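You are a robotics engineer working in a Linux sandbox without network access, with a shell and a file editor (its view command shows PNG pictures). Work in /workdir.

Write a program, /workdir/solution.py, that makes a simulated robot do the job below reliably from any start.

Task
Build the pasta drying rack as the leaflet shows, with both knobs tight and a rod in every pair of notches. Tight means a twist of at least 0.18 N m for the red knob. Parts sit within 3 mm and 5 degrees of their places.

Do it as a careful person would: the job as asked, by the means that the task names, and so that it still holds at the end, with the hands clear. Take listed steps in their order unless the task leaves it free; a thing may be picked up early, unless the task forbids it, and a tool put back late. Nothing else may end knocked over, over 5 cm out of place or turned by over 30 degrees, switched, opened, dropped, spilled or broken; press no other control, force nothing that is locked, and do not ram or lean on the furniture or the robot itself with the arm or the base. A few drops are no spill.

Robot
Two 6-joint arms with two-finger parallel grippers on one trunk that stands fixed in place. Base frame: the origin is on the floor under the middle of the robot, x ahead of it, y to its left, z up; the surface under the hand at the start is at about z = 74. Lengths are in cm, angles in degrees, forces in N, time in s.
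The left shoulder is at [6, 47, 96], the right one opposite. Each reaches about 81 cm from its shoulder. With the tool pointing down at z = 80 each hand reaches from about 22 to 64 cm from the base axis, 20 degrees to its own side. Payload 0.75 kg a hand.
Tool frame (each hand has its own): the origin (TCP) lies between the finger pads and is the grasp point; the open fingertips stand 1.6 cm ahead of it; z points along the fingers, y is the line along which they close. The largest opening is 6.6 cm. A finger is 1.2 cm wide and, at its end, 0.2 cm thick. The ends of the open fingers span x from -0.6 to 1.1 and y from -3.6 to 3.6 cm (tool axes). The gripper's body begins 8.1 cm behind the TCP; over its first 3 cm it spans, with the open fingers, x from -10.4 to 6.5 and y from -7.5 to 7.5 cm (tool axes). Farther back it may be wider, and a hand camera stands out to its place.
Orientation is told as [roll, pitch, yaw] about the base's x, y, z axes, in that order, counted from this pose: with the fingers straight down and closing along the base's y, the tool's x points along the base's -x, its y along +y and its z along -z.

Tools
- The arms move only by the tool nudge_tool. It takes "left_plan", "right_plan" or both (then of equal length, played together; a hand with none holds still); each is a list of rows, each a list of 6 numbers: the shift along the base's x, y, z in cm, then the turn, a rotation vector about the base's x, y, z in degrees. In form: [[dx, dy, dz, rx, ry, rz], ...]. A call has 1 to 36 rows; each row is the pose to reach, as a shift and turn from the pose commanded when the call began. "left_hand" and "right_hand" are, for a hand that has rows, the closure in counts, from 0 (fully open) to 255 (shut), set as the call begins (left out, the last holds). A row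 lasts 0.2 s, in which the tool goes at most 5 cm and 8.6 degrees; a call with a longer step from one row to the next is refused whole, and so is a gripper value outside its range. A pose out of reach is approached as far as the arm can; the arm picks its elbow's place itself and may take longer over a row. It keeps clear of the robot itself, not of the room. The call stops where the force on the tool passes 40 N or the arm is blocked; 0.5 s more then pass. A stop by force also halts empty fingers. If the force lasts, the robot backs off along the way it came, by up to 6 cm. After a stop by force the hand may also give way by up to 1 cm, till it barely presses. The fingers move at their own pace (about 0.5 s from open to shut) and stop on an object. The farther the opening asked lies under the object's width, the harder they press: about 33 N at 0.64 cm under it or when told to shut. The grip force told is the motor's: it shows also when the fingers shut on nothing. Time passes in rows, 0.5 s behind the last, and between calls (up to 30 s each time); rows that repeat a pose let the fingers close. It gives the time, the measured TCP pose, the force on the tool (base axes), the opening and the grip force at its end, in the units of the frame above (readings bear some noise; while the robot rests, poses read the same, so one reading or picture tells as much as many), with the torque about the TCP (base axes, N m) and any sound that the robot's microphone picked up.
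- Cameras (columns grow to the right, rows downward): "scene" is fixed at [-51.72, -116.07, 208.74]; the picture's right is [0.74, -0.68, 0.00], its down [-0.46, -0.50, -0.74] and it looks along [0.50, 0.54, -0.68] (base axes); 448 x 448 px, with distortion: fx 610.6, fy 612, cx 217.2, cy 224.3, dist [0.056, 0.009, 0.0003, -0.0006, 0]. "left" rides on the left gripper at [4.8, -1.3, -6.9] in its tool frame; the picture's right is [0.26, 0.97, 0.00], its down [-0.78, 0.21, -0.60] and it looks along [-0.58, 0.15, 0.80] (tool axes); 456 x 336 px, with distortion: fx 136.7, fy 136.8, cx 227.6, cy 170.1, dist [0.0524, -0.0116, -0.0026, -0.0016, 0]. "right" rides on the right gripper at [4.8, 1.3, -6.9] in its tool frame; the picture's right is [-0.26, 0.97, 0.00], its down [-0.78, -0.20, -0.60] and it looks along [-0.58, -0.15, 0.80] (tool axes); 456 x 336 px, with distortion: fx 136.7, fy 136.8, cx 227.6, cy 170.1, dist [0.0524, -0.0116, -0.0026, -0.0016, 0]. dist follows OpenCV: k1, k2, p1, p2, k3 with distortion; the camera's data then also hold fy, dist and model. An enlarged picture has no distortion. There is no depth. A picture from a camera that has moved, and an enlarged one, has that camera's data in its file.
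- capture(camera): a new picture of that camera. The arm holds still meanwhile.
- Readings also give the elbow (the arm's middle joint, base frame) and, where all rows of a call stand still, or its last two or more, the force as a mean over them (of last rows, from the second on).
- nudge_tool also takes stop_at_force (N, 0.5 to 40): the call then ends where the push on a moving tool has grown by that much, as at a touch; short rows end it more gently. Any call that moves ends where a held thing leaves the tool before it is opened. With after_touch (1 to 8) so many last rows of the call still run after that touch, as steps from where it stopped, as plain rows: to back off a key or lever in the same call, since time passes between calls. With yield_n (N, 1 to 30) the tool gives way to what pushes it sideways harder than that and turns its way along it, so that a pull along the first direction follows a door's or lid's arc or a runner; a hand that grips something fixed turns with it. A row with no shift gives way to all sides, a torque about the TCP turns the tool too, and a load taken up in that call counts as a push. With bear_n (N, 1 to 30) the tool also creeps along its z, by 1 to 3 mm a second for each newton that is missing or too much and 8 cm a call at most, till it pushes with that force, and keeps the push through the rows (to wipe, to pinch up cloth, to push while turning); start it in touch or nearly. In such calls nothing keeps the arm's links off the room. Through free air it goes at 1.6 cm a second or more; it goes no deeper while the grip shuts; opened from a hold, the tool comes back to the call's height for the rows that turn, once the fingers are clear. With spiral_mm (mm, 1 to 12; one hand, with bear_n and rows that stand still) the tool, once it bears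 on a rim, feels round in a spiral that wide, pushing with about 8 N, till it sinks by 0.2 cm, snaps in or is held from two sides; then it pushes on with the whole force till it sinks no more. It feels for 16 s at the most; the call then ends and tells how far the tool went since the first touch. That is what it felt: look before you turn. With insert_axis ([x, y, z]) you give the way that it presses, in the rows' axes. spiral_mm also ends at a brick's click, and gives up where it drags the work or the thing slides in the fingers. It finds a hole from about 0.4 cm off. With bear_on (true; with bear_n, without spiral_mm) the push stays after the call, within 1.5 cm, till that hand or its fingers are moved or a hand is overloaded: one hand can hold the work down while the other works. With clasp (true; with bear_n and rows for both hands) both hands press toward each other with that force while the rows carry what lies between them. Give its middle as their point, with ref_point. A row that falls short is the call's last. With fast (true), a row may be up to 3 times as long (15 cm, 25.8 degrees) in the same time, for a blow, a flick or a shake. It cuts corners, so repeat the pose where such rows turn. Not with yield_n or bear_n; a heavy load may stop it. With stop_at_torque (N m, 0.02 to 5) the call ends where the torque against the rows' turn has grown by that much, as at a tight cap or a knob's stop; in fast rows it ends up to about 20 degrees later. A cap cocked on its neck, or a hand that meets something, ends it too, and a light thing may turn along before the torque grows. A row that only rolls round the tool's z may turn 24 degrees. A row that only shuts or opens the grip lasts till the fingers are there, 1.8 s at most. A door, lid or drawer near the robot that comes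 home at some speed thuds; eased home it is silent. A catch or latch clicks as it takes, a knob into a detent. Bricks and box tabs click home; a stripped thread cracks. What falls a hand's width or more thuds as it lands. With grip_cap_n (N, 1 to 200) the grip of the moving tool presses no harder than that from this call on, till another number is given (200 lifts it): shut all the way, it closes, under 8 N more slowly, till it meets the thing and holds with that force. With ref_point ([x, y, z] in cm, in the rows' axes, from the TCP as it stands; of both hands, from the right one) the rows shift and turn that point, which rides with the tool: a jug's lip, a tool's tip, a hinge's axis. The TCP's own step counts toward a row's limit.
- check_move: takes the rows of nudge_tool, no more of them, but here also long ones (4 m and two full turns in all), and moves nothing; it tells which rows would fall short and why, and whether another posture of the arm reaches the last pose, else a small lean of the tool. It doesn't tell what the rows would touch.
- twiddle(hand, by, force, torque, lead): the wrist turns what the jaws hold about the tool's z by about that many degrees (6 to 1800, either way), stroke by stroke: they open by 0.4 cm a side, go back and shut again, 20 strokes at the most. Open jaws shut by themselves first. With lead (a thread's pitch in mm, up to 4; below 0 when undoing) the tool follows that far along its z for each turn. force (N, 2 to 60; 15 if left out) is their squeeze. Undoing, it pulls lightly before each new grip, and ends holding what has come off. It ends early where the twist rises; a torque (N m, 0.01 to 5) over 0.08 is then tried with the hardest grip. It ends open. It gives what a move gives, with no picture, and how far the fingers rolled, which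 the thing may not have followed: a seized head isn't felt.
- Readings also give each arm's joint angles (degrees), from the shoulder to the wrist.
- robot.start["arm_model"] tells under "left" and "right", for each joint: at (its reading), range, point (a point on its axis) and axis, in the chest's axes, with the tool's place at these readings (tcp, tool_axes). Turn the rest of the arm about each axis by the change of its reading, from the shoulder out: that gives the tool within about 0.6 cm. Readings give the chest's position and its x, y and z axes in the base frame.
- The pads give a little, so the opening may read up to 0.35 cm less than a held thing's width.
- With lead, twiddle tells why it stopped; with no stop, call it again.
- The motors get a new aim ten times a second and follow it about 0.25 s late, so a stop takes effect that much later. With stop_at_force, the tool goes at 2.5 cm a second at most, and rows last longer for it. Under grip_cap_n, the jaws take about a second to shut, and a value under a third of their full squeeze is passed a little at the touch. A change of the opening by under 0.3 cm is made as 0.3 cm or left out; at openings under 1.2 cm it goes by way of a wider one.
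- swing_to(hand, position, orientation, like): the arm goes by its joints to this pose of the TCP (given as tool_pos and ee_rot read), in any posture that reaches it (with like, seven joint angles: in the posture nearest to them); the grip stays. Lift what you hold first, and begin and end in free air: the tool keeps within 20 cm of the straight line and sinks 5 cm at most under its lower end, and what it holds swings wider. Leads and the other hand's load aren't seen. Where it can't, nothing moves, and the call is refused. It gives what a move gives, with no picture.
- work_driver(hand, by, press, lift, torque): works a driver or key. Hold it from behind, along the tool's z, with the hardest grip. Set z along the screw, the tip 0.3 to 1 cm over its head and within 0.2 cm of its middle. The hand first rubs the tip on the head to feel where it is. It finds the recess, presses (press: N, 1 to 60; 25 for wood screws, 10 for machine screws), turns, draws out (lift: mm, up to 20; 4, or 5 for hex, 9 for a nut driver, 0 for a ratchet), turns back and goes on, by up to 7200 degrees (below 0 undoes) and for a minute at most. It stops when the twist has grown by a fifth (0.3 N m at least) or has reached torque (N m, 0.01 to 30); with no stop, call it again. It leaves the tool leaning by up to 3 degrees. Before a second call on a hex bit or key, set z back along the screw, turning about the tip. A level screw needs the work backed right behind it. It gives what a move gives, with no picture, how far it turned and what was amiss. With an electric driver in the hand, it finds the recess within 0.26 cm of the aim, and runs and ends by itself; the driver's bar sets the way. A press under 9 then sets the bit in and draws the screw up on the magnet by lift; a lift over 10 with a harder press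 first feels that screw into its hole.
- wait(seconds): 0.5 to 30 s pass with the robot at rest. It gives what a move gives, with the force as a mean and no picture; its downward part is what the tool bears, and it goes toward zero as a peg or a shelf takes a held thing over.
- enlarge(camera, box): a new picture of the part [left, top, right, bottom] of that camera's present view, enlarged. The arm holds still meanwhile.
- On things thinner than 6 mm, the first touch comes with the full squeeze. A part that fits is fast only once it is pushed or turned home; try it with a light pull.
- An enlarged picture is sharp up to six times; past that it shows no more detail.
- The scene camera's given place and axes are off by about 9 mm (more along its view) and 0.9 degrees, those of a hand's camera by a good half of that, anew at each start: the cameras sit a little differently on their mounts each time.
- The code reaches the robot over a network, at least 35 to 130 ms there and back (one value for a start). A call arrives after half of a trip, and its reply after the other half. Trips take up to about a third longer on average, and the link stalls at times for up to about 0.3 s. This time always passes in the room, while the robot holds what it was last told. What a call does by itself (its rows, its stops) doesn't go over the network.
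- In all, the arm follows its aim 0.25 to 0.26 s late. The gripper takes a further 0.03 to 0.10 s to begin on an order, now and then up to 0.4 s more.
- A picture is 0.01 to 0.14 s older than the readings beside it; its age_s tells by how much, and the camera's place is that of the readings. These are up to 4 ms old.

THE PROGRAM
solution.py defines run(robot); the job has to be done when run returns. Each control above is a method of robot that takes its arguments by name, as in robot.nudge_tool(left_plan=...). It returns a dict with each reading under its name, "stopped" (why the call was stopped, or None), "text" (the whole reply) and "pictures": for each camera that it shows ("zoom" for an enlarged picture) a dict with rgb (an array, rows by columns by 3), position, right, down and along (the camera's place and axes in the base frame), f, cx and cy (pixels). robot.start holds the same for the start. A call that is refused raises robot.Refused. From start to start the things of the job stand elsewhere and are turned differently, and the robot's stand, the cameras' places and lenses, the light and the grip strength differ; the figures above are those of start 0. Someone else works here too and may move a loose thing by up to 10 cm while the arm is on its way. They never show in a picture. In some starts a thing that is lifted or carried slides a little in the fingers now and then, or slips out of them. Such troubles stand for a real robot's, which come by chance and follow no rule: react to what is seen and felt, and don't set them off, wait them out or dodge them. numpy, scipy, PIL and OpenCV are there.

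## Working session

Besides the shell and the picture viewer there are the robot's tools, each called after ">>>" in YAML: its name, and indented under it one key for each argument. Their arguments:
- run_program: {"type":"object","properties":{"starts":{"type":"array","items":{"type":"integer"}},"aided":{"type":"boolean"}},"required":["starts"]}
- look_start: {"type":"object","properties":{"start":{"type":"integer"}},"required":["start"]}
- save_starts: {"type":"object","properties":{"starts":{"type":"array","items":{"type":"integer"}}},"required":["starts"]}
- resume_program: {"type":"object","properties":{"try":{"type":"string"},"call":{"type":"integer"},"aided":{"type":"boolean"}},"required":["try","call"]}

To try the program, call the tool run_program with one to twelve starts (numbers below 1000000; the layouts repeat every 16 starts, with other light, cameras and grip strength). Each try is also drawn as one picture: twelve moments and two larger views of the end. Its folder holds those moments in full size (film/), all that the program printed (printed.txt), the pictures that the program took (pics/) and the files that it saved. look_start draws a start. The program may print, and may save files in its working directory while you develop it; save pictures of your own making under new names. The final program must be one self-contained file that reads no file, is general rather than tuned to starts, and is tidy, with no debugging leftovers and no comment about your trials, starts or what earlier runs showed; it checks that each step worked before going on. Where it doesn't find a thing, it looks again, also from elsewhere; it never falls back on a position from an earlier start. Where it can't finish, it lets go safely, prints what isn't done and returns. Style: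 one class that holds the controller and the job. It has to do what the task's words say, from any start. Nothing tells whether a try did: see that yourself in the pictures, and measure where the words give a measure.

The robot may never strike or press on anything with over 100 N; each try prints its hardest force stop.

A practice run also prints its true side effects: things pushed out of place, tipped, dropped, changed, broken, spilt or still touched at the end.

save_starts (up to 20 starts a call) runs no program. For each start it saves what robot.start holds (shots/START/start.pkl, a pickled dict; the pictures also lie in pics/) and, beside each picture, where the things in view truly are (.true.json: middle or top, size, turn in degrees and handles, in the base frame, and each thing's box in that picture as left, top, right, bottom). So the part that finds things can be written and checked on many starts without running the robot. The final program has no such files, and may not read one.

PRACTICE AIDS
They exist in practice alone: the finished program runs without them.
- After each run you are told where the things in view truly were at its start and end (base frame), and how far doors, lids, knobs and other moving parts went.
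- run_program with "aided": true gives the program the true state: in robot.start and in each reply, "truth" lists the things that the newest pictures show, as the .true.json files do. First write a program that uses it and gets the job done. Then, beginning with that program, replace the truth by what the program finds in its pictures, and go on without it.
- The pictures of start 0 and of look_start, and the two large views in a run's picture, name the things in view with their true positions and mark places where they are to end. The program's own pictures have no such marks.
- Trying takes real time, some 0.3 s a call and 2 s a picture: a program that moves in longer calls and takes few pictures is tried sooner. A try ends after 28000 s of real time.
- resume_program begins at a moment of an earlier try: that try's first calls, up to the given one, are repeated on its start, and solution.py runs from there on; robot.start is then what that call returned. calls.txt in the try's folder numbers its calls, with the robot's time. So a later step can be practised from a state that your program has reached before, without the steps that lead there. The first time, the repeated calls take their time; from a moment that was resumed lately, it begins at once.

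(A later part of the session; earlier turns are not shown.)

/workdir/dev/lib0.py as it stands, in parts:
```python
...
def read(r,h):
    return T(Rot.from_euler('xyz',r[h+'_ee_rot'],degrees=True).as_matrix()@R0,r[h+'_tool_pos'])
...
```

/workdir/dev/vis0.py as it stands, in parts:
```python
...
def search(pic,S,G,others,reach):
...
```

View /tmp/m.png

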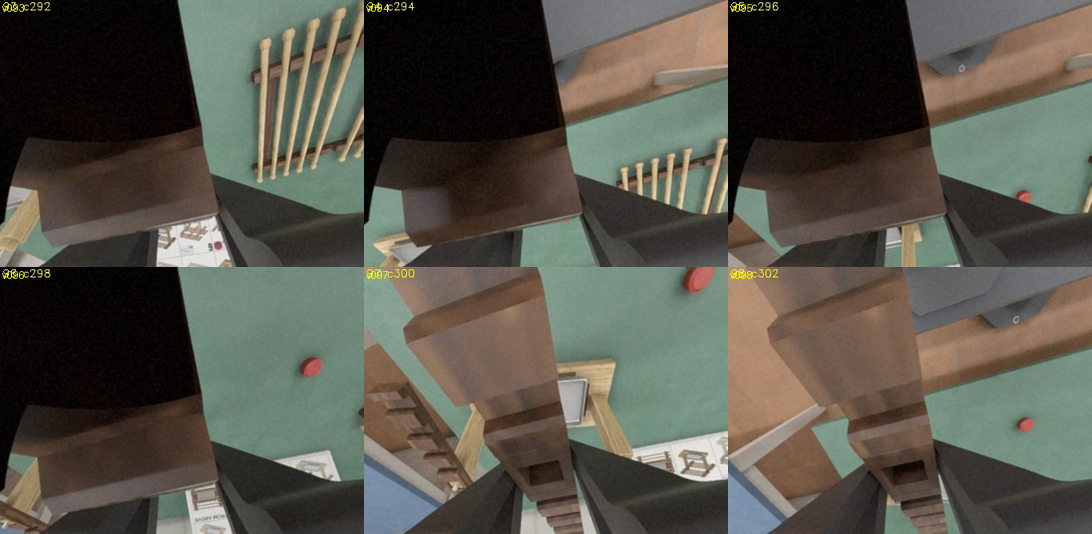

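```bash
cd /workdir; python3 - <<'E'
import glob,re,os
import numpy as np
num=lambda s:[float(x) for x in re.findall(r'-?\d+\.?\d*(?:e-?\d+)?',s)]
for kind in ('bearer','upright'):
    R=[];n=0
    for f in sorted(glob.glob('runs/*/log.txt')):
        r=int(f.split('/')[1][:3])
        if r<30: continue
        L=open(f).read().split('\n')
        for i,l in enumerate(L):
            if 'LOWERED '+kind in l:
                n+=1
                j=i
                while 'settled' not in L[j]: j-=1
                seq=[]
                for x in L[j+1:i]:
                    if 'drive' in x: m=num(x.split('miss')[1])[:3]; seq.append('d(%.2f %.2f %.2f)'%tuple(m))
                    elif 'pushed' in x: seq.append('P%s'%x.split('pushed')[1].split()[0])
                    elif ' v ' in x: seq.append('v')
                if 'radial' in l:
                    rad=num(l.split('radial')[1])
                    if 'P5.0' not in seq: R.append(rad)
                if 'P5.0' in seq or 'False' in l: print(f.split('/')[1],kind,' '.join(seq),'True' in l, re.sub(r'\s+',' ',l.split('radial')[-1])[-30:])
    R=np.array(R);print(kind,n,len(R),R.mean(0).round(3),R.std(0).round(3),np.percentile(R,[2,98],axis=0).round(2))
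E
cat src/i_grasp.py | sed -n '/def pick(/,$p'
```

```text
036_start36 bearer d(-0.16 -0.03 -0.09) d(-0.34 -0.21 -1.14) P5.0 P10 P18.0 True  [0.65 0.28]
036_start36 bearer d(0.23 0.14 0.10) d(-0.10 -0.05 -0.89) P5.0 P10 P18.0 True  [0.26 0.49]
055_start71 bearer d(-0.22 -0.21 -0.71) P5.0 False  [0.1 0.07]
057_start200 bearer d(-0.30 -0.01 -0.61) P5.0 d(-0.39 0.07 -0.77) P5.0 v P10 True  [0.34 0.14]
057_start200 bearer d(0.04 -0.11 -0.02) d(-0.18 -0.03 -0.67) P5.0 v P10 P18.0 True  [ 0.24 -0.08]
057_start213 bearer d(-0.16 -0.39 -0.74) P5.0 False  [-0.05 -0.35]
bearer 126 120 [0.075 0.013] [0.087 0.064] [[-0.09 -0.12]
 [ 0.27  0.14]]
035_start28 upright d(-0.06 0.10 0.02) d(-0.02 0.04 -0.61) P5.0 P10 True  [0.24 0.11]
035_start30 upright d(-0.13 -0.03 -0.38) d(-0.49 -0.18 -1.08) P5.0 False  [0.91 0.06]
035_start32 upright d(-0.11 -0.07 -0.44) P5.0 d(-0.05 0.05 -0.13) P10 True  [0.34 0.03]
036_start33 upright d(-0.04 -0.18 -0.29) d(-0.67 -0.20 -1.62) P5.0 P10 P18.0 True  [0.32 0.07]
036_start33 upright d(-0.03 -0.09 -0.29) d(-0.40 -0.01 -0.73) P5.0 P10 P18.0 True  [0.39 0.04]
036_start35 upright d(-0.33 -0.07 -0.71) P5.0 False  [0.87 0.02]
036_start35 upright d(-0.07 0.03 -0.65) P5.0 False  [0.54 0.05]
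036_start35 upright d(-0.00 -0.15 -0.45) P5.0 d(0.09 -0.03 -0.11) P10 True  [0.42 0.12]
036_start36 upright d(-0.20 -0.10 -0.54) P5.0 False  [0.79 0.08]
036_start36 upright d(-0.27 -0.13 -0.54) P5.0 False  [1.01 0.13]
036_start37 upright d(-0.01 -0.11 -0.43) P5.0 d(-0.02 0.00 -0.15) P10 True  [0.34 0.08]
036_start38 upright d(-0.10 -0.09 -0.17) d(-0.10 -0.08 -0.46) P5.0 P10 True  [0.47 0.12]
036_start39 upright d(-0.13 -0.25 -0.50) P5.0 False  [0.54 0.45]
036_start39 upright d(-0.10 0.04 -0.44) P5.0 False  [ 0.59 -0.06]
038_start43 upright d(-0.17 -0.02 -0.55) P5.0 False  [0.55 0.17]
038_start43 upright d(-0.19 0.11 -0.43) P5.0 d(-0.70 0.15 -1.53) P5.0 v False  [-0.37 -0.11]
040_start47 upright d(-0.18 -0.10 -0.43) P5.0 d(-0.06 -0.11 -0.10) P10 True  [ 0.44 -0.03]
040_start49 upright d(0.02 -0.12 -0.45) P5.0 d(-0.02 -0.04 -0.11) P10 True  [0.12 0.11]
040_start52 upright d(-0.08 0.10 -0.40) P5.0 d(0.08 0.15 -0.61) P5.0 v P10 True  [ 0.23 -0.04]
053_start60 upright d(-0.10 -0.07 -0.71) P5.0 False  [ 0.38 -0.03]
053_start62 upright d(-0.18 -0.10 -0.51) P5.0 d(0.01 -0.04 -0.07) P10 True  [0.38 0.01]
053_start63 upright d(-0.26 -0.16 -0.53) P5.0 d(-0.03 -0.09 -0.12) P10 True  [0.39 0.06]
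053_start64 upright d(-0.19 -0.10 -0.56) P5.0 False  [0.66 0.19]
053_start68 upright d(-0.20 -0.17 -0.57) P5.0 False  [0.71 0.14]
055_start70 upright d(-0.36 -0.09 -0.62) P5.0 False  [0.78 0.16]
055_start71 upright d(-0.12 -0.12 -0.52) P5.0 False  [0.34 0.15]
055_start72 upright d(-0.13 0.09 -0.48) P5.0 d(-0.06 -0.06 -0.19) P10 True  [0.33 0.06]
055_start72 upright d(-0.05 -0.03 -0.42) P5.0 d(-0.02 0.02 -0.14) P10 True  [0.35 0.12]
055_start74 upright d(-0.13 -0.15 -0.59) P5.0 d(0.05 -0.02 -0.16) P10 True  [0.26 0.14]
055_start75 upright d(-0.04 0.04 -0.47) P5.0 d(0.06 -0.01 -0.17) P10 True  [0.24 0.01]
055_start76 upright d(-0.04 -0.11 -0.68) P5.0 False  [0.44 0.05]
057_start204 upright d(0.01 -0.21 -0.65) P5.0 False  [0.63 0.1 ]
057_start206 upright d(-0.03 -0.03 -0.43) P5.0 d(-0.08 -0.08 -0.15) P10 True  [0.37 0.12]
057_start207 upright d(-0.19 -0.09 -0.41) P5.0 d(-0.12 -0.02 -0.14) P10 True  [0.45 0.12]
057_start213 upright d(-0.08 -0.12 -0.33) d(-0.28 -0.07 -0.66) P5.0 v P10 True  [-0.09 -0.01]
057_start85 upright d(-0.16 -0.08 -0.51) P5.0 d(-0.13 -0.01 -0.14) P10 True  [0.42 0.03]
upright 141 105 [0.285 0.065] [0.102 0.056] [[ 0.02 -0.04]
 [ 0.47  0.18]]
    def pick(self, arm, part, index):
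        if arm.load:
            self.lay_aside(arm, self.where(self.base))
        self.withdraw(self.other(arm))
        self.close_on(arm, part, index)
        self.take_up(arm, part, index)
        self.raise_by(arm, 6)
        self.in_hand(arm)

    def hand_over(self, giver, joints, index):
        part, taker = giver.load, self.other(giver)
        self.withdraw(taker)
        self.travel(giver, joints)
        self.in_hand(giver)
        self.close_on(taker, part, index)
        self.take_up(taker, part, index)
        self.release(giver, 2.0)
        self.withdraw(giver)
        self.in_hand(taker)

    def release(self, arm, play=RELEASE):
        """Opens the fingers a little and draws them back."""
        arm.load = None
        self.set_fingers(arm, arm.opening + play)
        self.glide(arm, self.where(arm) @ shift(z=-APPROACH))

    # ------------------------------------------------------------------ bringing parts to where they are needed

    def parking_place(self, arm, part, hold, site, handy=True):
        """Where an arm can lay a part, if `handy` so that the right hand can take it later: its pose and the joints, or None."""
        _, half_length, half_width, lying = LYING[part.kind]
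        others = [p for p in self.parts if not p.lost and p is not part and p.parent not in self.arms]
        taken = self.covered(others, 0) | self.reserved | ~self.table | (self.to_rest == 0) | (self.to_leaflet < 3)
        room = self.distances(taken)
        x, y, yaw = np.mgrid[22:73:1.5, -85:10 if handy else 75:1.5, 0:360:15 if half_length > 2 else 360].reshape(3, -1)
        spots = shift(x, y, TABLE_Z) @ spin("z", yaw)
        spots = spots[self.lookup(room, spots[:, :3, 3]) > 2 + half_width]
        footprint = np.array([(a, b, 0) for a in np.linspace(-1, 1, 11) for b in (-1, 0, 1)]) * (half_length, half_width, 0)
        free = self.lookup(room, carry(spots, footprint))
        spots, free = spots[free.min(1) > 2.4], free[free.min(1) > 2.4]
        flat = lying[0] @ SYMMETRY[part.kind]
        poses = spots @ flat[np.argmin((flat @ hold)[:, 2, 2])]
        if not len(poses):
            return None
        cost = self.postures(arm, [poses @ hold])[1] + 0.4 * free.mean(1) + 30 * np.exp(-free.min(1))
        cost += np.abs(np.linalg.norm((spots[:, :3, 3] - SHOULDER["right" if handy else arm.name])[:, :2], axis=1) - 40) / 10
        order = list(PART_COUNTS)
        later = [(p.kind, self.where(p)) for p in others if order.index(p.kind) >= order.index(part.kind)]
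        later += self.rack_obstacles(site, part.kind)
        for _ in range(40):
            choice = cost.argmin()
            if not np.isfinite(cost[choice]):
                break
            pose = poses[choice]
            price, joints, symmetry = self.placings(arm, part.kind, pose, hold[None], self.obstacles(part))
            if handy:
                good = price[0] < 7 and self.pickings(self.right, part.kind, pose, later)[self.grasps[part.kind].final].min() < 6
            else:
                good = np.isfinite(price[0] + self.pickings(arm, part.kind, pose, later).min())
            if good:
                return pose @ symmetry[0], joints[0]
            cost[np.linalg.norm((poses - pose) * (10, 10, 10, 1), axis=(1, 2)) < 4.5] = np.inf
        return None

    def lay_down(self, arm, pose, joints):
        part = arm.load
        self.withdraw(self.other(arm))
        self.travel(arm, joints)
        self.look_at_load(arm, self.photograph(arm))
        self.glide(arm, shift(z=0.8) @ pose @ invert(part.pose), 0.4)
        self.glide(arm, shift(z=-0.1) @ pose @ invert(part.pose), 0.3, free=False)
        self.put(part, None, advance(pose, gap(pose, self.where(part)) * (1, 1, 0, 0, 0, 1)), (0.3, 0.3, 0.01), (0.03, 0.03, 2))
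        self.release(arm, 2.0)
        if not self.track(self.photograph(arm), part, (0.05, 0.05, 0.05 * (part.kind == "rod")), (0, 0, 0.3)):
            part.fallen = True
            self.mislay(part, "is not where it was laid")

    def lay_aside(self, arm, site):
        for handy in (True, False):
            place = self.parking_place(arm, arm.load, invert(arm.load.pose), site, handy)
            if place:
                return self.lay_down(arm, *place)
        raise RuntimeError(f"there is no room to lay {arm.load.name} aside")

    def fetch(self, part, wanted, site):
        """Gets a part into the right hand by a grasp of finite `wanted` cost, regrasping if need be."""
        grasps = self.grasps[part.kind]
        for _ in range(7):
            holder = part.parent if part.parent in self.arms else None
            if holder is self.right and np.isfinite(wanted[holder.grasp]) and self.holds_well(holder):
                return
            if holder is None:
                self.pick(*self.best_pick(part, wanted))
                continue
            plan = holder is self.left and self.meeting(holder, part.kind, invert(part.pose), wanted)
            place = not plan and part.kind != "rod" and self.parking_place(holder, part, invert(part.pose), site)
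            if place:
                self.lay_down(holder, *place)
                continue
            for _ in range(0 if plan else 8):
                plan = self.meeting(holder, part.kind, invert(part.pose), grasps.cost + 6 * self.random.random(len(wanted)))
                if plan and (holder is self.left or self.meeting(self.left, part.kind, grasps.poses[plan[1]], wanted)):
                    break
            if not plan:
                break
            self.hand_over(holder, *plan)
        raise RuntimeError(f"{part.name} could not be brought into the right hand")

    def best_pick(self, part, wanted):
        """The arm, part and grasp with which to start fetching a part."""
        self.level(part)
        pose, obstacles = self.where(part), self.obstacles(part)
        right, left = [np.minimum(self.pickings(arm, part.kind, pose, self.walled(obstacles)),
                                  self.pickings(arm, part.kind, pose, obstacles) + 6) for arm in self.arms]
        if np.isfinite(right + wanted).any():
            return self.right, part, np.argmin(right + wanted)
        if part.kind == "rod" or not np.isfinite(right).any():
            for index in np.argsort(left)[:min(12, np.isfinite(left).sum())]:
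                if self.meeting(self.left, part.kind, self.grasps[part.kind].poses[index], wanted):
                    return self.left, part, index
        if not np.isfinite([right, left]).any():
            self.shove(part)
        return (self.right, part, right.argmin()) if np.isfinite(right).any() else (self.left, part, left.argmin())

    def shoves(self, part):
        """Yields ways to push a part to where it can be gripped: cost, arm, joints, and the tool's first and last pose."""
        pose, others = self.where(part), self.obstacles(part)
        (middle, axis), (low, high, rounding) = self.stance(part.kind, pose), HULLS[part.kind]
        outline = carry(pose, np.stack(np.meshgrid(*np.linspace(low, high, 9).T), -1).reshape(-1, 3))
        leeway = min(self.room(outline * (1, 1, 0) + (0, 0, middle[2]), others).min(), rounding + 0.5) - 0.4
        flips, leans = np.mgrid[0:181:180, -40:41:20].reshape(2, -1)
        for yaw in np.degrees(np.arctan2(axis[1], axis[0])) + np.arange(0, 360, 30 if part.kind == "knob" else 90):
            way = spin("z", yaw)[:3, 0]
            behind = middle - np.arange(0, 20, 0.2)[:, None] * way
            start = behind[np.argmax(self.to_hull(part.kind, pose, behind) > 2.2)] - (0, 0, 0.3)
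            tools = upright_tool(*start, yaw + flips, leans) @ shift(*-FINGERTIP)
            for length in range(2, 21, 2):
                points = outline * (1, 1, 0) + (0, 0, middle[2]) + length * way
                if self.room(points, others).min() < leeway or not self.lookup(self.grown(self.table, -2), points).all():
                    break
                spare = shift(*(length - 2) * way) @ pose
                if any(np.isfinite(self.pickings(arm, part.kind, spare, others)).any() for arm in self.arms):
                    ends = shift(*(length + 1.2) * way) @ tools
                    for arm in self.arms:
                        joints, cost = self.rate(arm, [tools @ shift(z=-APPROACH), tools, ends], FORK, self.obstacles(), slack=0.4)
                        cost += self.rate(arm, [(tools + ends) / 2, ends], FORK, others, slack=0.9)[1] + np.abs(leans) / 20
                        best = cost.argmin()
                        yield cost[best] + length / 2, arm, joints[0, best], tools[best], ends[best]
                    break

    def shove(self, part):
        """Pushes a hemmed-in part free, with the fingers as a fork. It has to be looked for after that."""
        plans = [plan for plan in self.shoves(part) if np.isfinite(plan[0])]
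        if not plans:
            self.mislay(part, "is out of reach")
        _, arm, joints, start, end = min(plans, key=lambda plan: plan[0] + self.stalls * self.random.random())
        if arm.load:
            self.lay_aside(arm, self.where(self.base))
        self.withdraw(self.other(arm))
        self.travel(arm, joints, FORK)
        self.settle(arm, start @ shift(z=-3), tolerance=(0.2, 0.2, 0.4), degrees=2, tries=3)
        if self.glide(arm, start, 0.4, stop_at_force=TOUCH):
            self.glide(arm, end, 0.25, free=False, stop_at_force=TOUCH)
        back = gap(end, start)
        self.glide(arm, advance(self.where(arm), back / np.linalg.norm(back)) @ shift(z=-APPROACH))
        self.mislay(part, "had to be pushed free")
```

```bash
cd /workdir; cat dev/dbg.py | head -150; cat dev/views.py; cat src/e_state.py | sed -n '/def sight/,$p' | head -120
```

```text
import os; os.environ['OMP_NUM_THREADS']=os.environ['OPENBLAS_NUM_THREADS']='1'
import sys; sys.path[:0]=['/workdir','/workdir/dev']
from rack import *
import pickle,time,traceback
np.set_printoptions(linewidth=220,suppress=True,precision=2)
cv2.setNumThreads(1)
def tw(t): return np.r_[t[:3],np.degrees(t[3:])]
class Dbg(RackBuilder):
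    last=None; n=0; t=0; npic=0; logf=None; cur=None; truth=None
    def log(s,*a):
        if s.logf is None: s.logf=open('log.txt','a')
        print(f'[{s.n} {s.t:.0f}s]',*a,file=s.logf,flush=True)
    def call(s,tool,**k):
        s.n+=1; r=super().call(tool,**k); s.last=r if 'time' in r else s.last
        if 'time' in r: s.t=r['time']
        if r.get('truth'): s.truth=r['truth']
        extra=[l for l in r['text'].split('\n') if not l.startswith(('left_','right_','chest','time','right joints','left joints','stops so'))] if tool!='enlarge' else []
        if extra: s.log('REPLY',tool,extra)
        return r
    def flush(s):
        if s.cur is not None: cv2.imwrite(f'v{s.cur.id:03d}.jpg',s.cur.canvas[...,::-1],[1,88]); s.cur=None
    def photograph(s,arm,points=None):
        s.flush(); v=super().photograph(arm,points); s.npic+=1; v.id=s.npic; v.canvas=np.clip(255*(v.image/255)**0.8,0,255).astype(np.uint8); s.cur=v
        with open('views.pkl','ab') as fh: pickle.dump((v.id,v.arm.name,v.image.round().astype(np.uint8),v.green,v.focal,v.centre,v.joints,s.cov.astype(np.float32),[(x.pose,x.parent and x.parent.name,x.lost,getattr(x,'bias',None),getattr(x,'opening',None)) for x in s.things]),fh)
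        cv2.putText(v.canvas,f'{v.id} c{s.n}',(3,12),0,0.45,(255,255,0)); return v
    def accept(s,view,thing,f):
        before=s.relation(thing,view.arm.camera,view)[0]; ok=super().accept(view,thing,f)
        if f is not None:
            s.log('  v',view.id,thing.name,'OK' if ok else 'BAD',f'q={f.quality:.2f}/{f.weakest:.2f} n={f.count}','d',tw(to_twist(invert(before)@f.pose)))
            for q,w in zip(s.project(view,carry(f.pose,f.edges.points)),f.weight): cv2.circle(view.canvas,(int(q[0]*8),int(q[1]*8)),6,(0,255,255) if w>0.4 else (255,0,0),-1,cv2.LINE_AA,3)
            if view is not s.cur: s.flush(); s.cur=view
        return ok
    def drive(s,arm,path,*a,**k):
        t=s.t; ok=super().drive(arm,path,*a,**k)
        s.log(' drive',arm.name,len(path),f'{s.t-t:.1f}s','' if ok else 'FAILED','at',s.where(arm)[:3,3],'miss',tw(gap(s.where(arm),s.forward(arm.name,path[-1]))),'q',np.degrees(path[-1]-arm.joints-arm.bias),'F',s.last[arm.name+'_wrist_force'],'o',arm.opening)
        return ok
    def play(s,arm,aims,**k):
        a0=arm.aim; ok=super().play(arm,aims,**k)
        if not ok: s.log('PLAYFAIL from',np.degrees(a0),'at',np.degrees(arm.joints),'to',np.degrees(aims[-1]))
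        return ok
    def start_thread(s,seat):
        ok=super().start_thread(seat); s.log('THREAD',ok,tw(gap(s.target(seat),s.where(s.right.load)))); return ok
    def roll(s,arm,*a,**k):
        ok=super().roll(arm,*a,**k); s.log(' rolled',ok,round(np.degrees(arm.joints[5])),'twist',round(arm.twist,2),'o',arm.opening,'z',round(s.where(arm)[2,3],2)); return ok
    def regrip(s,seat,a):
        h=super().regrip(seat,a); s.log(' regrip',round(h,2),s.angle(seat) if s.truth else ''); return h
    def angle(b,seat):
        p=b.middle(seat.part); out=[]
        for name in ('red knob','notched bearer'):
            c=[t for t in b.truth if t['name']==name and np.hypot(*(np.array(t['centre'])-p)[:2])<2 and t['centre'][2]>90]
            out.append(c[0]['yaw'] if c else np.nan)
        return 'ANGLE %g'%((out[0]-out[1])%360)
    def lower_into(s,seat):
        ok=super().lower_into(seat); d=(s.target(seat)-s.where(s.right.camera))[:2,3]; d/=np.linalg.norm(d)
        e=(carry(s.where(s.right.load),np.array([FITTING[seat.kind].tip]))-carry(s.target(seat),np.array([FITTING[seat.kind].tip])))[0]
        s.log('LOWERED',seat.kind,ok,tw(gap(s.target(seat),s.where(s.right.load))),'radial',np.array([e[:2]@d,e[1]*d[0]-e[0]*d[1]])); return ok
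    def settle(s,arm,goal,point=FINGERTIP,*a,**k):
        ok=super().settle(arm,goal,point,*a,**k); s.log(' settled',ok,tw(gap(s.where(arm)@shift(*point),goal@shift(*point)))); return ok
    def push(s,arm,point,force):
        super().push(arm,point,force); s.log(' pushed',force,s.where(arm)[:3,3],s.last[arm.name+'_wrist_force'])
    def fill(s,seat):
        s.log('FILL',seat.kind); super().fill(seat); s.log('FILLED',seat.part.name,f'{s.misfit(seat):.2f}',tw(gap(s.target(seat),s.where(seat.part)))); s.dump(f'f{sum(x.part is not None for x in s.seats):02d}.pkl'); s.truth and s.log('TRUE',[(t['name'],t['centre']) for t in s.truth if t['centre'][2]>90 or t['name']=='rack base'])
    def close_on(s,arm,part,index):
        s.log('GRASP',arm.name,part.name,index); super().close_on(arm,part,index); s.log(' gripped',arm.opening)
    def lay_down(s,arm,pose,j):
        s.log('LAY',arm.name,arm.load.name,pose[:3,3]); super().lay_down(arm,pose,j)
    def slide_base(s,site):
        s.log('SLIDE',tw(to_twist(site))); super().slide_base(site); s.log('SLID',tw(gap(site,s.where(s.base))))
    def prepare_site(s):
        super().prepare_site(); s.dump('f00.pkl')
    def attempt(s,*steps):
        try:
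            for st in steps: st()
            return True
        except (RuntimeError,ValueError,s.robot.Refused) as e:
            s.log('SETBACK',repr(e),[f.name for f in traceback.extract_tb(e.__traceback__) if 'rack' in f.filename]); s.dump(f'set{s.n}.pkl'); s.nset=getattr(s,'nset',0)+1
            if s.nset<5: print(s.n,e)
            return False
    def inspect(s):
        s.log('INSPECT'); super().inspect()
        for x in s.seats:
            if x.part: s.log(' seat',x.part.name,f'{s.misfit(x):.2f}','own',tw(gap(s.target(x),s.where(x.part)))[:3],'base',tw(to_twist(invert(s.where(s.base)@x.pose)@s.where(x.part))))
        s.log('INSPECTED',sum(x.done for x in s.seats),'lost',[p.name for p in s.parts if p.lost])
    def wring(s,f):
        t=super().wring(f); s.log('WRUNG',t,round(f,2),'twist',round(s.right.twist,2),'o',s.right.opening,'grip',s.last['right_grip_force']); return t
    def take_stock(s,views):
        first=s.table is None; super().take_stock(views); s.report(); s.dump('stock.pkl' if first else f'stock{s.n}.pkl')
    def rating(s,part,views):
        r=super().rating(part,views)
        if r>0.25: s.log('  rating',part.name,round(r,2),s.middle(part))
        return r
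    def realign(s,view,part):
        m=s.middle(part); ok=super().realign(view,part)
        if ok: s.log('REALIGNED',part.name,s.middle(part)-m)
        return ok
    def find_again(s,view,part):
        try: super().find_again(view,part)
        finally: s.log('  AGAIN',view and view.id,part.name,'%.2f'%RackBuilder.rating(s,part,[view]) if view else '')
    def report(s):
        for a in s.arms: s.log(a.name,'bias',np.degrees(a.bias),'sd',np.degrees(np.sqrt(np.diag(s.cov)[a.slot])),'cam',a.camera.pose[:3,3])
        for p in s.parts:
            W=s.where(p); ax=W[:3,2 if p.kind in('rod','upright') else 0]
            s.log(p.name,'LOST' if p.lost else '',s.middle(p),round(np.degrees(np.arctan2(ax[1],ax[0])),1),'on',p.parent and p.parent.name)
    def dump(s,name,**extra):
        d={k:v for k,v in s.__dict__.items() if k not in('robot','logf','cur','shapes','grasps','last','lastfit')}; d['extra']=extra
        pickle.dump(d,open(name,'wb')); s.log('DUMP',name,'call',s.n)
    @classmethod
    def load(c,name,robot=None):
        s=c.__new__(c); s.__dict__.update(pickle.load(open(name,'rb'))); s.robot=robot; s.shapes=s.part_shapes(); s.grasps=s.part_grasps()
        if not hasattr(s,'seats'): s.base=s.parts[0]; s.seats=s.rack_seats(); s.reserved=np.zeros(MAP_X.shape,bool)
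        old=s.seats; s.seats=s.rack_seats()
        for a,c in zip(old,s.seats):
            c.part=a.part; c.done=getattr(a,'done',a.part is not None)
            if a.part: a.part.seat=c
        for p in s.parts: p.shape=s.shapes[p.kind]; p.fallen=getattr(p,'fallen',False); p.spot=getattr(p,'spot',None)
        s.stalls=getattr(s,'stalls',0)
        for a in s.arms: a.gripping=getattr(a,'gripping',False); a.usual_green=getattr(a,'usual_green',a.green)
        if robot: s.last=robot.start; s.note(robot.start)
        return s
    def scene_shot(s,name,p,half=37):
        if not hasattr(s,'scam'): s.scam={k:v for k,v in s.call('capture',camera='scene')['pictures']['scene'].items() if k!='rgb'}
        c=s.scam; d=p-np.array(c['position']); z=d@c['along']; u=c['cx']+c['f']*(d@c['right'])/z; v=c['cy']+c['f']*(d@c['down'])/z
        im=s.call('enlarge',camera='scene',box=[int(u-half),int(v-half),int(u+half),int(v+half)])['pictures']['zoom']['rgb']; cv2.imwrite(f's_{name}.png',im[...,::-1])
    def st(s,t,seat,part): s.log(t,tw(gap(s.target(seat),s.where(part))),'F',s.last['right_wrist_force'],'M',s.last['right_moment'],'q6',round(np.degrees(s.right.joints[5]),1),'o',s.right.opening)
    def slip_in(s,seat):
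        s.log('SLIP'); g=s.glide
        def glide(arm,goal,*a,**k):
            ok=g(arm,goal,*a,**k)
            sides=np.sign(invert(arm.load.pose)[:2,3]); e=to_twist(invert(s.target(seat)@shift(*sides*(9,5)))@s.where(arm.load)@shift(*sides*(9,5)))
            s.log('CORNER short',-e[:2]*sides,'h %.2f'%e[2],'rot',np.degrees(e[3:])); return ok
        s.glide=glide
        try: super().slip_in(seat)
        finally: del s.glide
    def misfit(s,seat):
        if seat.kind=='tray': s.log('TRAY',tw(to_twist(invert(s.target(seat))@s.where(seat.part))),'h',carry(invert(s.target(seat))@s.where(seat.part),np.array(MARKS['tray']))[:,2])
        return super().misfit(seat)
def auto(robot,pattern):
    import glob
    q=np.radians(np.delete(robot.start['right_joint angles'],2))
    def d(f):
        x=pickle.load(open(f,'rb')); return np.abs(x['right'].joints-q).max()+0.001*abs(x['t']-robot.start['time'])
    f=min(glob.glob('/workdir/runs/'+pattern),key=d); assert d(f)<0.03,'no matching state'
    return Dbg.load(f,robot)
from dbg import *
def load_views(d):
    out={}
    with open(f'/workdir/runs/{d}/views.pkl','rb') as f:
        while True:
            try: v=pickle.load(f); out[v[0]]=v
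            except EOFError: return out
def restore(b,rec):
    id,arm,image,green,focal,centre,joints,cov,states=rec
    by={t.name:t for t in b.things}
    for t,(pose,parent,lost,bias,opening) in zip(b.things,states):
        t.pose=pose; t.parent=by.get(parent); t.lost=lost
        if t.kind=='arm': t.bias=bias; t.opening=opening; t.shape=b.finger_shape(opening); t.joints=joints[t.name]
    for a in b.arms: a.load=next((p for p in b.parts if p.parent is a),None)
    b.cov=cov.astype(float)
    v=SimpleNamespace(arm=by[arm],image=image.astype(np.float32),green=green,focal=focal,centre=centre,joints=joints,size=np.array(image.shape[1::-1]),id=id,canvas=np.clip(255*(image/255)**0.8,0,255).astype(np.uint8))
    return v
def rectify(b,v,frame,xr,zr,ppc=100,step=0.5):
    X,Z=np.meshgrid(np.arange(*xr,1/ppc),np.arange(zr[1],zr[0],-1/ppc))
    P=np.stack([X,0*X,Z],-1)
    px=b.project(v,carry(invert(b.where(v.arm.camera,v))@frame,P)).astype(np.float32)
    im=cv2.remap(v.canvas,px,None,cv2.INTER_CUBIC)
    for x in np.arange(np.ceil(xr[0]/step)*step,xr[1],step):
        c=int((x-xr[0])*ppc); im[::4,c]=(0,255,255); cv2.putText(im,f'{x:g}',(c+1,10),0,0.33,(255,255,0))
    for z in np.arange(np.ceil(zr[0]/step)*step,zr[1],step):
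        r=min(int((zr[1]-z)*ppc),len(im)-1); im[r,::4]=(0,255,255); cv2.putText(im,f'{z:g}',(0,r-1),0,0.33,(255,255,0))
    return im[...,::-1]
    def sight(self, view, thing):
        """Fits a thing in a picture near where it is expected; None if it doesn't show there."""
        guess, slope = self.relation(thing, view.arm.camera, view)
        own = adjoint(shift(*(thing.shape.low + thing.shape.high) / 2))
        noise = own @ variance(0.012, 0.08) @ own.T
        if view.arm not in (thing, thing.parent):
            lever = adjoint(invert(guess) @ invert(view.arm.camera.pose))
            noise += lever @ variance(0.025, 0.08) @ lever.T
        others = self.scene(view, [each for each in self.things if each is not thing])
        fit = self.fit(view, thing.shape, guess, slope @ self.cov @ slope.T + 4 * noise, others)
        if fit:
            damping = np.linalg.inv(np.eye(6) + fit.information @ noise)
            fit.information, fit.gradient = damping @ fit.information, damping @ fit.gradient
        return fit

    def measure(self, view, thing):
        """Updates a thing's pose from a picture. Tells whether it was there, or None if it was out of sight."""
        return self.accept(view, thing, self.sight(view, thing))

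    def accept(self, view, thing, fit):
        if fit and fit.quality > 0.42:
            self.correct(thing, view.arm.camera, fit.pose, fit.information, fit.gradient, view)
        return fit and fit.quality > 0.42

    def follow(self, view, moves):
        """Measures things that may have moved by about so much, or now and then by much more. `moves` are for `loosen`."""
        known, best = self.cov, None
        for scale in (1, 5, 15):
            self.cov = known.copy()
            for thing, shifts, degrees, frame in moves:
                self.loosen(thing, np.multiply(shifts, scale), np.multiply(degrees, scale), frame)
            fits = [self.sight(view, move[0]) for move in moves]
            ratings = [fit.quality + 0.5 * min(fit.weakest, 0.5) for fit in fits if fit]
            rating = sum(ratings) - 0.05 * np.log(scale) * len(ratings) ** 0.5
            if best is None or rating > best[0]:
                best = rating, fits, self.cov
            if min(ratings, default=1) > 0.92:
                break
        self.cov = best[2]
        return [self.accept(view, moves[0][0], best[1][0])] + [self.measure(view, move[0]) for move in moves[1:]]

    def track(self, view, thing, shifts, degrees, frame=None):
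        return self.follow(view, [(thing, shifts, degrees, frame)])[0]
```

```bash
cd /workdir/dev; ls ../runs/*/views.pkl | cut -d/ -f3 | tr '\n' ' '; python3 - <<'E'
import glob,re
import numpy as np, collections
D=collections.defaultdict(list)
for f in sorted(glob.glob('/workdir/runs/057*/log.txt')):
    L=open(f).read().split('\n')
    for i,l in enumerate(L[:-2]):
        m=re.search(r' v (\d+) (\w+) \d (OK|BAD) q=([\d.]+)/([\d.]+)',l)
        if m and 'rating '+m[2] in L[i+1] and not any('AGAIN' in x for x in L[i+1:i+4]):
            r=float(re.search(r'rating \w+ \d ([\d.]+)',L[i+1])[1]); D[m[2]].append((r,f.split('/')[3],m[1],m[4],m[5]))
for k,v in D.items():
    v.sort(); print(k,len(v),np.percentile([x[0] for x in v],[0,1,5,50]),v[:6])
E
```

```text
014_start15 015_start15 016_start15 017_start15 018_start15 019_start15 020_start15 021_start15 022_start15 023_start15 024_start15 025_start15 027_start20 027_start21 041_start55 042_start54 043_start57 044_start49 044_start50 044_start52 044_start54 044_start57 045_start51 046_start51 049_start51 050_start38 051_start53 052_start36 053_start69 054_start50 054_start57 054_start60 054_start61 055_start69 055_start72 055_start73 055_start75 055_start76 055_start77 057_start200 057_start201 057_start202 057_start203 057_start204 057_start205 057_start206 057_start207 057_start208 057_start213 057_start85 057_start87 upright 109 [0.35   0.4524 0.51   0.64  ] [(0.35, '057_start202', '11', '0.60', '0.01'), (0.45, '057_start213', '48', '0.77', '0.07'), (0.48, '057_start213', '47', '0.78', '0.07'), (0.49, '057_start204', '47', '0.71', '0.24'), (0.5, '057_start200', '55', '0.83', '0.24'), (0.51, '057_start203', '57', '0.84', '0.07')]
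rod 564 [0.49 0.57 0.61 0.66] [(0.49, '057_start206', '255', '0.79', '0.50'), (0.51, '057_start213', '196', '0.84', '0.50'), (0.55, '057_start206', '204', '0.77', '0.33'), (0.56, '057_start207', '149', '0.79', '0.20'), (0.56, '057_start213', '161', '0.81', '0.50'), (0.57, '057_start200', '197', '0.70', '0.49')]
knob 104 [0.41   0.4515 0.52   0.58  ] [(0.41, '057_start205', '77', '0.58', '0.26'), (0.45, '057_start205', '43', '0.56', '0.42'), (0.5, '057_start205', '97', '0.62', '0.49'), (0.51, '057_start204', '121', '0.70', '0.50'), (0.51, '057_start204', '122', '0.69', '0.50'), (0.52, '057_start204', '105', '0.68', '0.50')]
bearer 119 [0.28   0.3918 0.448  0.64  ] [(0.28, '057_start200', '69', '0.42', '0.06'), (0.39, '057_start85', '31', '0.64', '0.23'), (0.4, '057_start213', '34', '0.67', '0.20'), (0.4, '057_start213', '36', '0.61', '0.26'), (0.43, '057_start208', '29', '0.73', '0.25'), (0.43, '057_start208', '52', '0.68', '0.25')]
tray 38 [0.51   0.5174 0.5385 0.62  ] [(0.51, '057_start206', '31', '0.69', '0.29'), (0.53, '057_start206', '110', '0.68', '0.42'), (0.54, '057_start206', '88', '0.69', '0.43'), (0.56, '057_start207', '34', '0.74', '0.50'), (0.58, '057_start202', '43', '0.70', '0.48'), (0.58, '057_start87', '31', '0.75', '0.49')]
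base 2 [0.29   0.2927 0.3035 0.425 ] [(0.29, '057_start201', '22', '0.50', '0.01'), (0.56, '057_start205', '27', '0.83', '0.32')]
```

```bash
cd /workdir; for r in 057_start206 057_start87; do echo == $r; grep -n "SETBACK\|CORNER\|TRAY\|FILLED tray\|GRASP right tray\|SLIP\|LAY" runs/$r/log.txt | sed 's/  */ /g' | cut -c1-150 | head -48; done
```

```text
== 057_start206
137:[31 43s] LAY right upright 1 [ 29.5 -74.5 75.3]
163:[46 63s] LAY right bearer 1 [ 40. -68.5 74. ]
204:[74 98s] GRASP right tray 1 1
241:[83 113s] SLIP
243:[84 114s] CORNER short [0.63 3.06] h 2.05 rot [-3.4 2. -0.3]
248:[86 116s] CORNER short [0.63 0.9 ] h 0.77 rot [-3.58 1.9 -0.17]
252:[88 118s] CORNER short [0.8 0.62] h 0.22 rot [-3.56 2.19 -0.16]
254:[89 120s] CORNER short [-1.25 -0.58] h 0.29 rot [-3.03 1.1 0.02]
256:[90 122s] CORNER short [-1.34 -0.65] h 0.30 rot [ 0.15 -0.64 0.03]
258:[91 122s] CORNER short [-1.34 -0.67] h 0.30 rot [ 0.23 -0.55 0.03]
264:[95 128s] TRAY [ 1.37 0.71 0.33 -0.65 0.36 -0.35] h [0.28 0.39 0.28 0.39]
265:[95 128s] SETBACK RuntimeError('tray 1 seems not to sit') ['assemble', 'fill']
291:[121 166s] TRAY [ 1.37 0.7 0.31 -0.69 0.52 -0.18] h [0.23 0.4 0.25 0.38]
327:[121 166s] GRASP right tray 1 4
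347:[130 179s] LAY right tray 1 [ 46. -53.5 74. ]
356:[137 187s] GRASP right tray 1 4
373:[145 196s] SETBACK RuntimeError('tray 1 slipped out of the right hand') ['assemble', 'fill', 'fetch', 'pick', 'raise_by', 'glide', 'drive', 'play'
437:[171 231s] GRASP right tray 1 4
458:[181 245s] SLIP
460:[182 247s] CORNER short [0.83 3.02] h 2.06 rot [-3.3 2.02 -0.26]
465:[184 248s] CORNER short [0.71 0.86] h 0.73 rot [-3.37 1.89 -0.18]
468:[185 249s] CORNER short [0.76 0.75] h 0.33 rot [-3.76 1.96 -0.02]
470:[186 251s] CORNER short [-1.06 -0.45] h 0.19 rot [-3.15 1.25 0.44]
472:[187 253s] CORNER short [-1.25 -0.53] h 0.30 rot [-0.28 -0.57 0.79]
474:[188 254s] CORNER short [-1.25 -0.53] h 0.31 rot [-0.27 -0.49 0.89]
480:[192 260s] TRAY [ 1.44 0.48 0.42 3.02 -1.3 0.47] h [0.62 0.21 0.68 0.15]
481:[192 260s] SETBACK RuntimeError('tray 1 seems not to sit') ['assemble', 'fill']
507:[218 298s] TRAY [ 1.43 0.5 0.35 3.18 -1. 0.64] h [0.52 0.19 0.63 0.08]
543:[218 298s] GRASP right tray 1 4
563:[227 310s] LAY right tray 1 [ 46. -53.5 74. ]
572:[234 318s] GRASP right tray 1 1
610:[243 338s] SLIP
612:[244 339s] CORNER short [0.78 2.82] h 2.17 rot [-3.43 2.05 -0.65]
617:[246 340s] CORNER short [0.56 0.87] h 0.59 rot [-3.52 2.2 -0. ]
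619:[247 341s] CORNER short [0.6 0.7] h 0.92 rot [-3.48 1.93 0.02]
622:[248 342s] CORNER short [0.68 0.76] h 0.20 rot [-3.79 2.08 0.04]
624:[249 344s] CORNER short [-0.22 -0.11] h 0.02 rot [-3.29 1.47 -0.53]
626:[250 346s] CORNER short [-0.89 -0.27] h 0.24 rot [-0.08 -0.69 -0.1 ]
628:[251 347s] CORNER short [-0.89 -0.28] h 0.26 rot [-0.05 -0.76 -0.1 ]
634:[255 353s] TRAY [ 0.73 0.14 0.23 0.14 -1.38 0.18] h [0.45 0.02 0.25 0.22]
635:[255 353s] SETBACK RuntimeError('tray 1 seems not to sit') ['assemble', 'fill']
661:[281 390s] TRAY [ 0.75 0.13 0.15 0.24 -0.99 0.14] h [ 0.31 -0.01 0.17 0.13]
697:[281 390s] GRASP right tray 1 1
716:[289 404s] LAY right tray 1 [ 46. -53.5 74. ]
725:[296 417s] GRASP right tray 1 4
763:[305 436s] SLIP
765:[306 437s] CORNER short [0.63 3.02] h 2.02 rot [-3.24 1.71 -0.39]
770:[308 439s] CORNER short [0.77 0.81] h 0.80 rot [-3.28 1.89 -0.17]
== 057_start87
139:[32 45s] LAY right upright 2 [ 32.5 -82. 75.3]
166:[48 70s] LAY right bearer 1 [ 43. -68.5 74. ]
205:[74 101s] GRASP right tray 1 5
225:[84 123s] SLIP
227:[85 124s] CORNER short [0.63 3.12] h 1.46 rot [ 3.84 -1.76 0.18]
232:[87 126s] CORNER short [0.75 0.77] h 1.25 rot [ 3.48 -2.13 0.13]
234:[88 127s] CORNER short [0.87 0.48] h 0.90 rot [ 3.37 -2.18 0.1 ]
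238:[90 129s] CORNER short [0.55 0.89] h 0.17 rot [ 3.55 -1.83 -0.37]
240:[91 131s] CORNER short [-1.82 -0.46] h 0.45 rot [ 2.98 -0.17 -0.31]
242:[92 133s] CORNER short [-1.87 -0.76] h 0.62 rot [-0.35 1.67 0.04]
244:[93 134s] CORNER short [-1.88 -0.73] h 0.64 rot [-0.39 1.86 -0.01]
250:[97 139s] TRAY [-1.86 -0.77 0.36 0.25 0.34 -0.06] h [0.31 0.42 0.39 0.34]
251:[97 139s] SETBACK RuntimeError('tray 1 seems not to sit') ['assemble', 'fill']
278:[123 175s] TRAY [-1.91 -0.79 0.31 0.3 0.13 -0.03] h [0.29 0.33 0.33 0.28]
314:[123 175s] GRASP right tray 1 4
333:[131 186s] LAY right tray 1 [ 55. -64. 74.]
342:[138 194s] GRASP right tray 1 4
362:[147 210s] SLIP
364:[148 211s] CORNER short [0.58 2.85] h 2.03 rot [ 3.34 -2.05 0.05]
369:[150 213s] CORNER short [0.63 0.78] h 1.01 rot [ 3.34 -1.86 0.14]
372:[151 214s] CORNER short [0.67 0.62] h 0.10 rot [ 3.21 -1.95 -0.1 ]
374:[152 215s] CORNER short [-0.57 -0.53] h 0.01 rot [ 3.04 -1.26 0.24]
376:[153 217s] CORNER short [-0.61 -0.63] h 0.03 rot [-0.53 0.67 0.18]
378:[154 218s] CORNER short [-0.59 -0.61] h 0.04 rot [-0.54 0.7 0.04]
384:[158 223s] TRAY [-0.1 -0.15 -0.05 0.38 0.21 0.08] h [-0.08 -0.02 -0.02 -0.08]
385:[158 223s] TRAY [-0.1 -0.15 -0.05 0.38 0.21 0.08] h [-0.08 -0.02 -0.02 -0.08]
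386:[158 223s] FILLED tray 1 0.20 [ 0.16 -0.09 -0.05 -0.24 0.37 0.08]
502:[221 302s] SETBACK RuntimeError('bearer 1 is not where it was') ['assemble', 'fill', 'fetch', 'pick', 'close_on', 'find_again', 'mislay']
530:[247 342s] TRAY [-0.09 -0.2 -0.11 0.89 0.36 0.04] h [-0.16 -0.05 -0.03 -0.19]
531:[247 342s] TRAY [-0.09 -0.2 -0.11 0.89 0.36 0.04] h [-0.16 -0.05 -0.03 -0.19]
790:[368 522s] PLAYFAIL from [ 38.47 31.73 57.71 -3.85 87.12 -159.02] at [ 38.55 32.98 58.21 -4.14 87.22 -58.1 ] to [ 38.47 31.73 57.71 -3.85 87.12 16
822:[388 548s] PLAYFAIL from [ 38.65 31.59 57.91 -4.25 86.49 -86.29] at [ 38.7 32.83 58.4 -4.27 86.49 -74.88] to [ 38.65 31.59 57.91 -4.25 86.49 -52.2
843:[400 562s] PLAYFAIL from [ 38.73 31.57 57.92 -4.66 86.54 -12.29] at [38.86 32.76 58.25 -4.91 86.87 -9.37] to [38.73 31.57 57.92 -4.66 86.54 21.71]
882:[417 581s] LAY right knob 2 [ 46. -49. 74.]
1025:[503 719s] PLAYFAIL from [ 11.97 14.63 85.12 -4.34 75.65 -160. ] at [ 12.08 15.55 85.44 -4.36 75.8 -62.99] to [ 11.97 14.63 85.12 -4.34 75.65 160
1045:[514 735s] PLAYFAIL from [ 12.02 14.53 84.97 -4.28 75.79 -123. ] at [ 12.31 15.51 85.38 -4.56 75.78 -95.07] to [ 12.02 14.53 84.97 -4.28 75.79 -8
1069:[528 753s] PLAYFAIL from [ 11.99 15.09 84.35 -3.98 76.06 -49.94] at [ 12.01 16.11 84.85 -4.2 76.16 -28.79] to [ 11.99 15.09 84.35 -3.98 76.06 -15
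1721:[836 1169s] TRAY [-0.14 -0.13 -0.08 0.42 -0.16 0.07] h [-0.05 -0.11 -0.04 -0.12]
1722:[836 1169s] TRAY [-0.14 -0.13 -0.08 0.42 -0.16 0.07] h [-0.05 -0.11 -0.04 -0.12]
```

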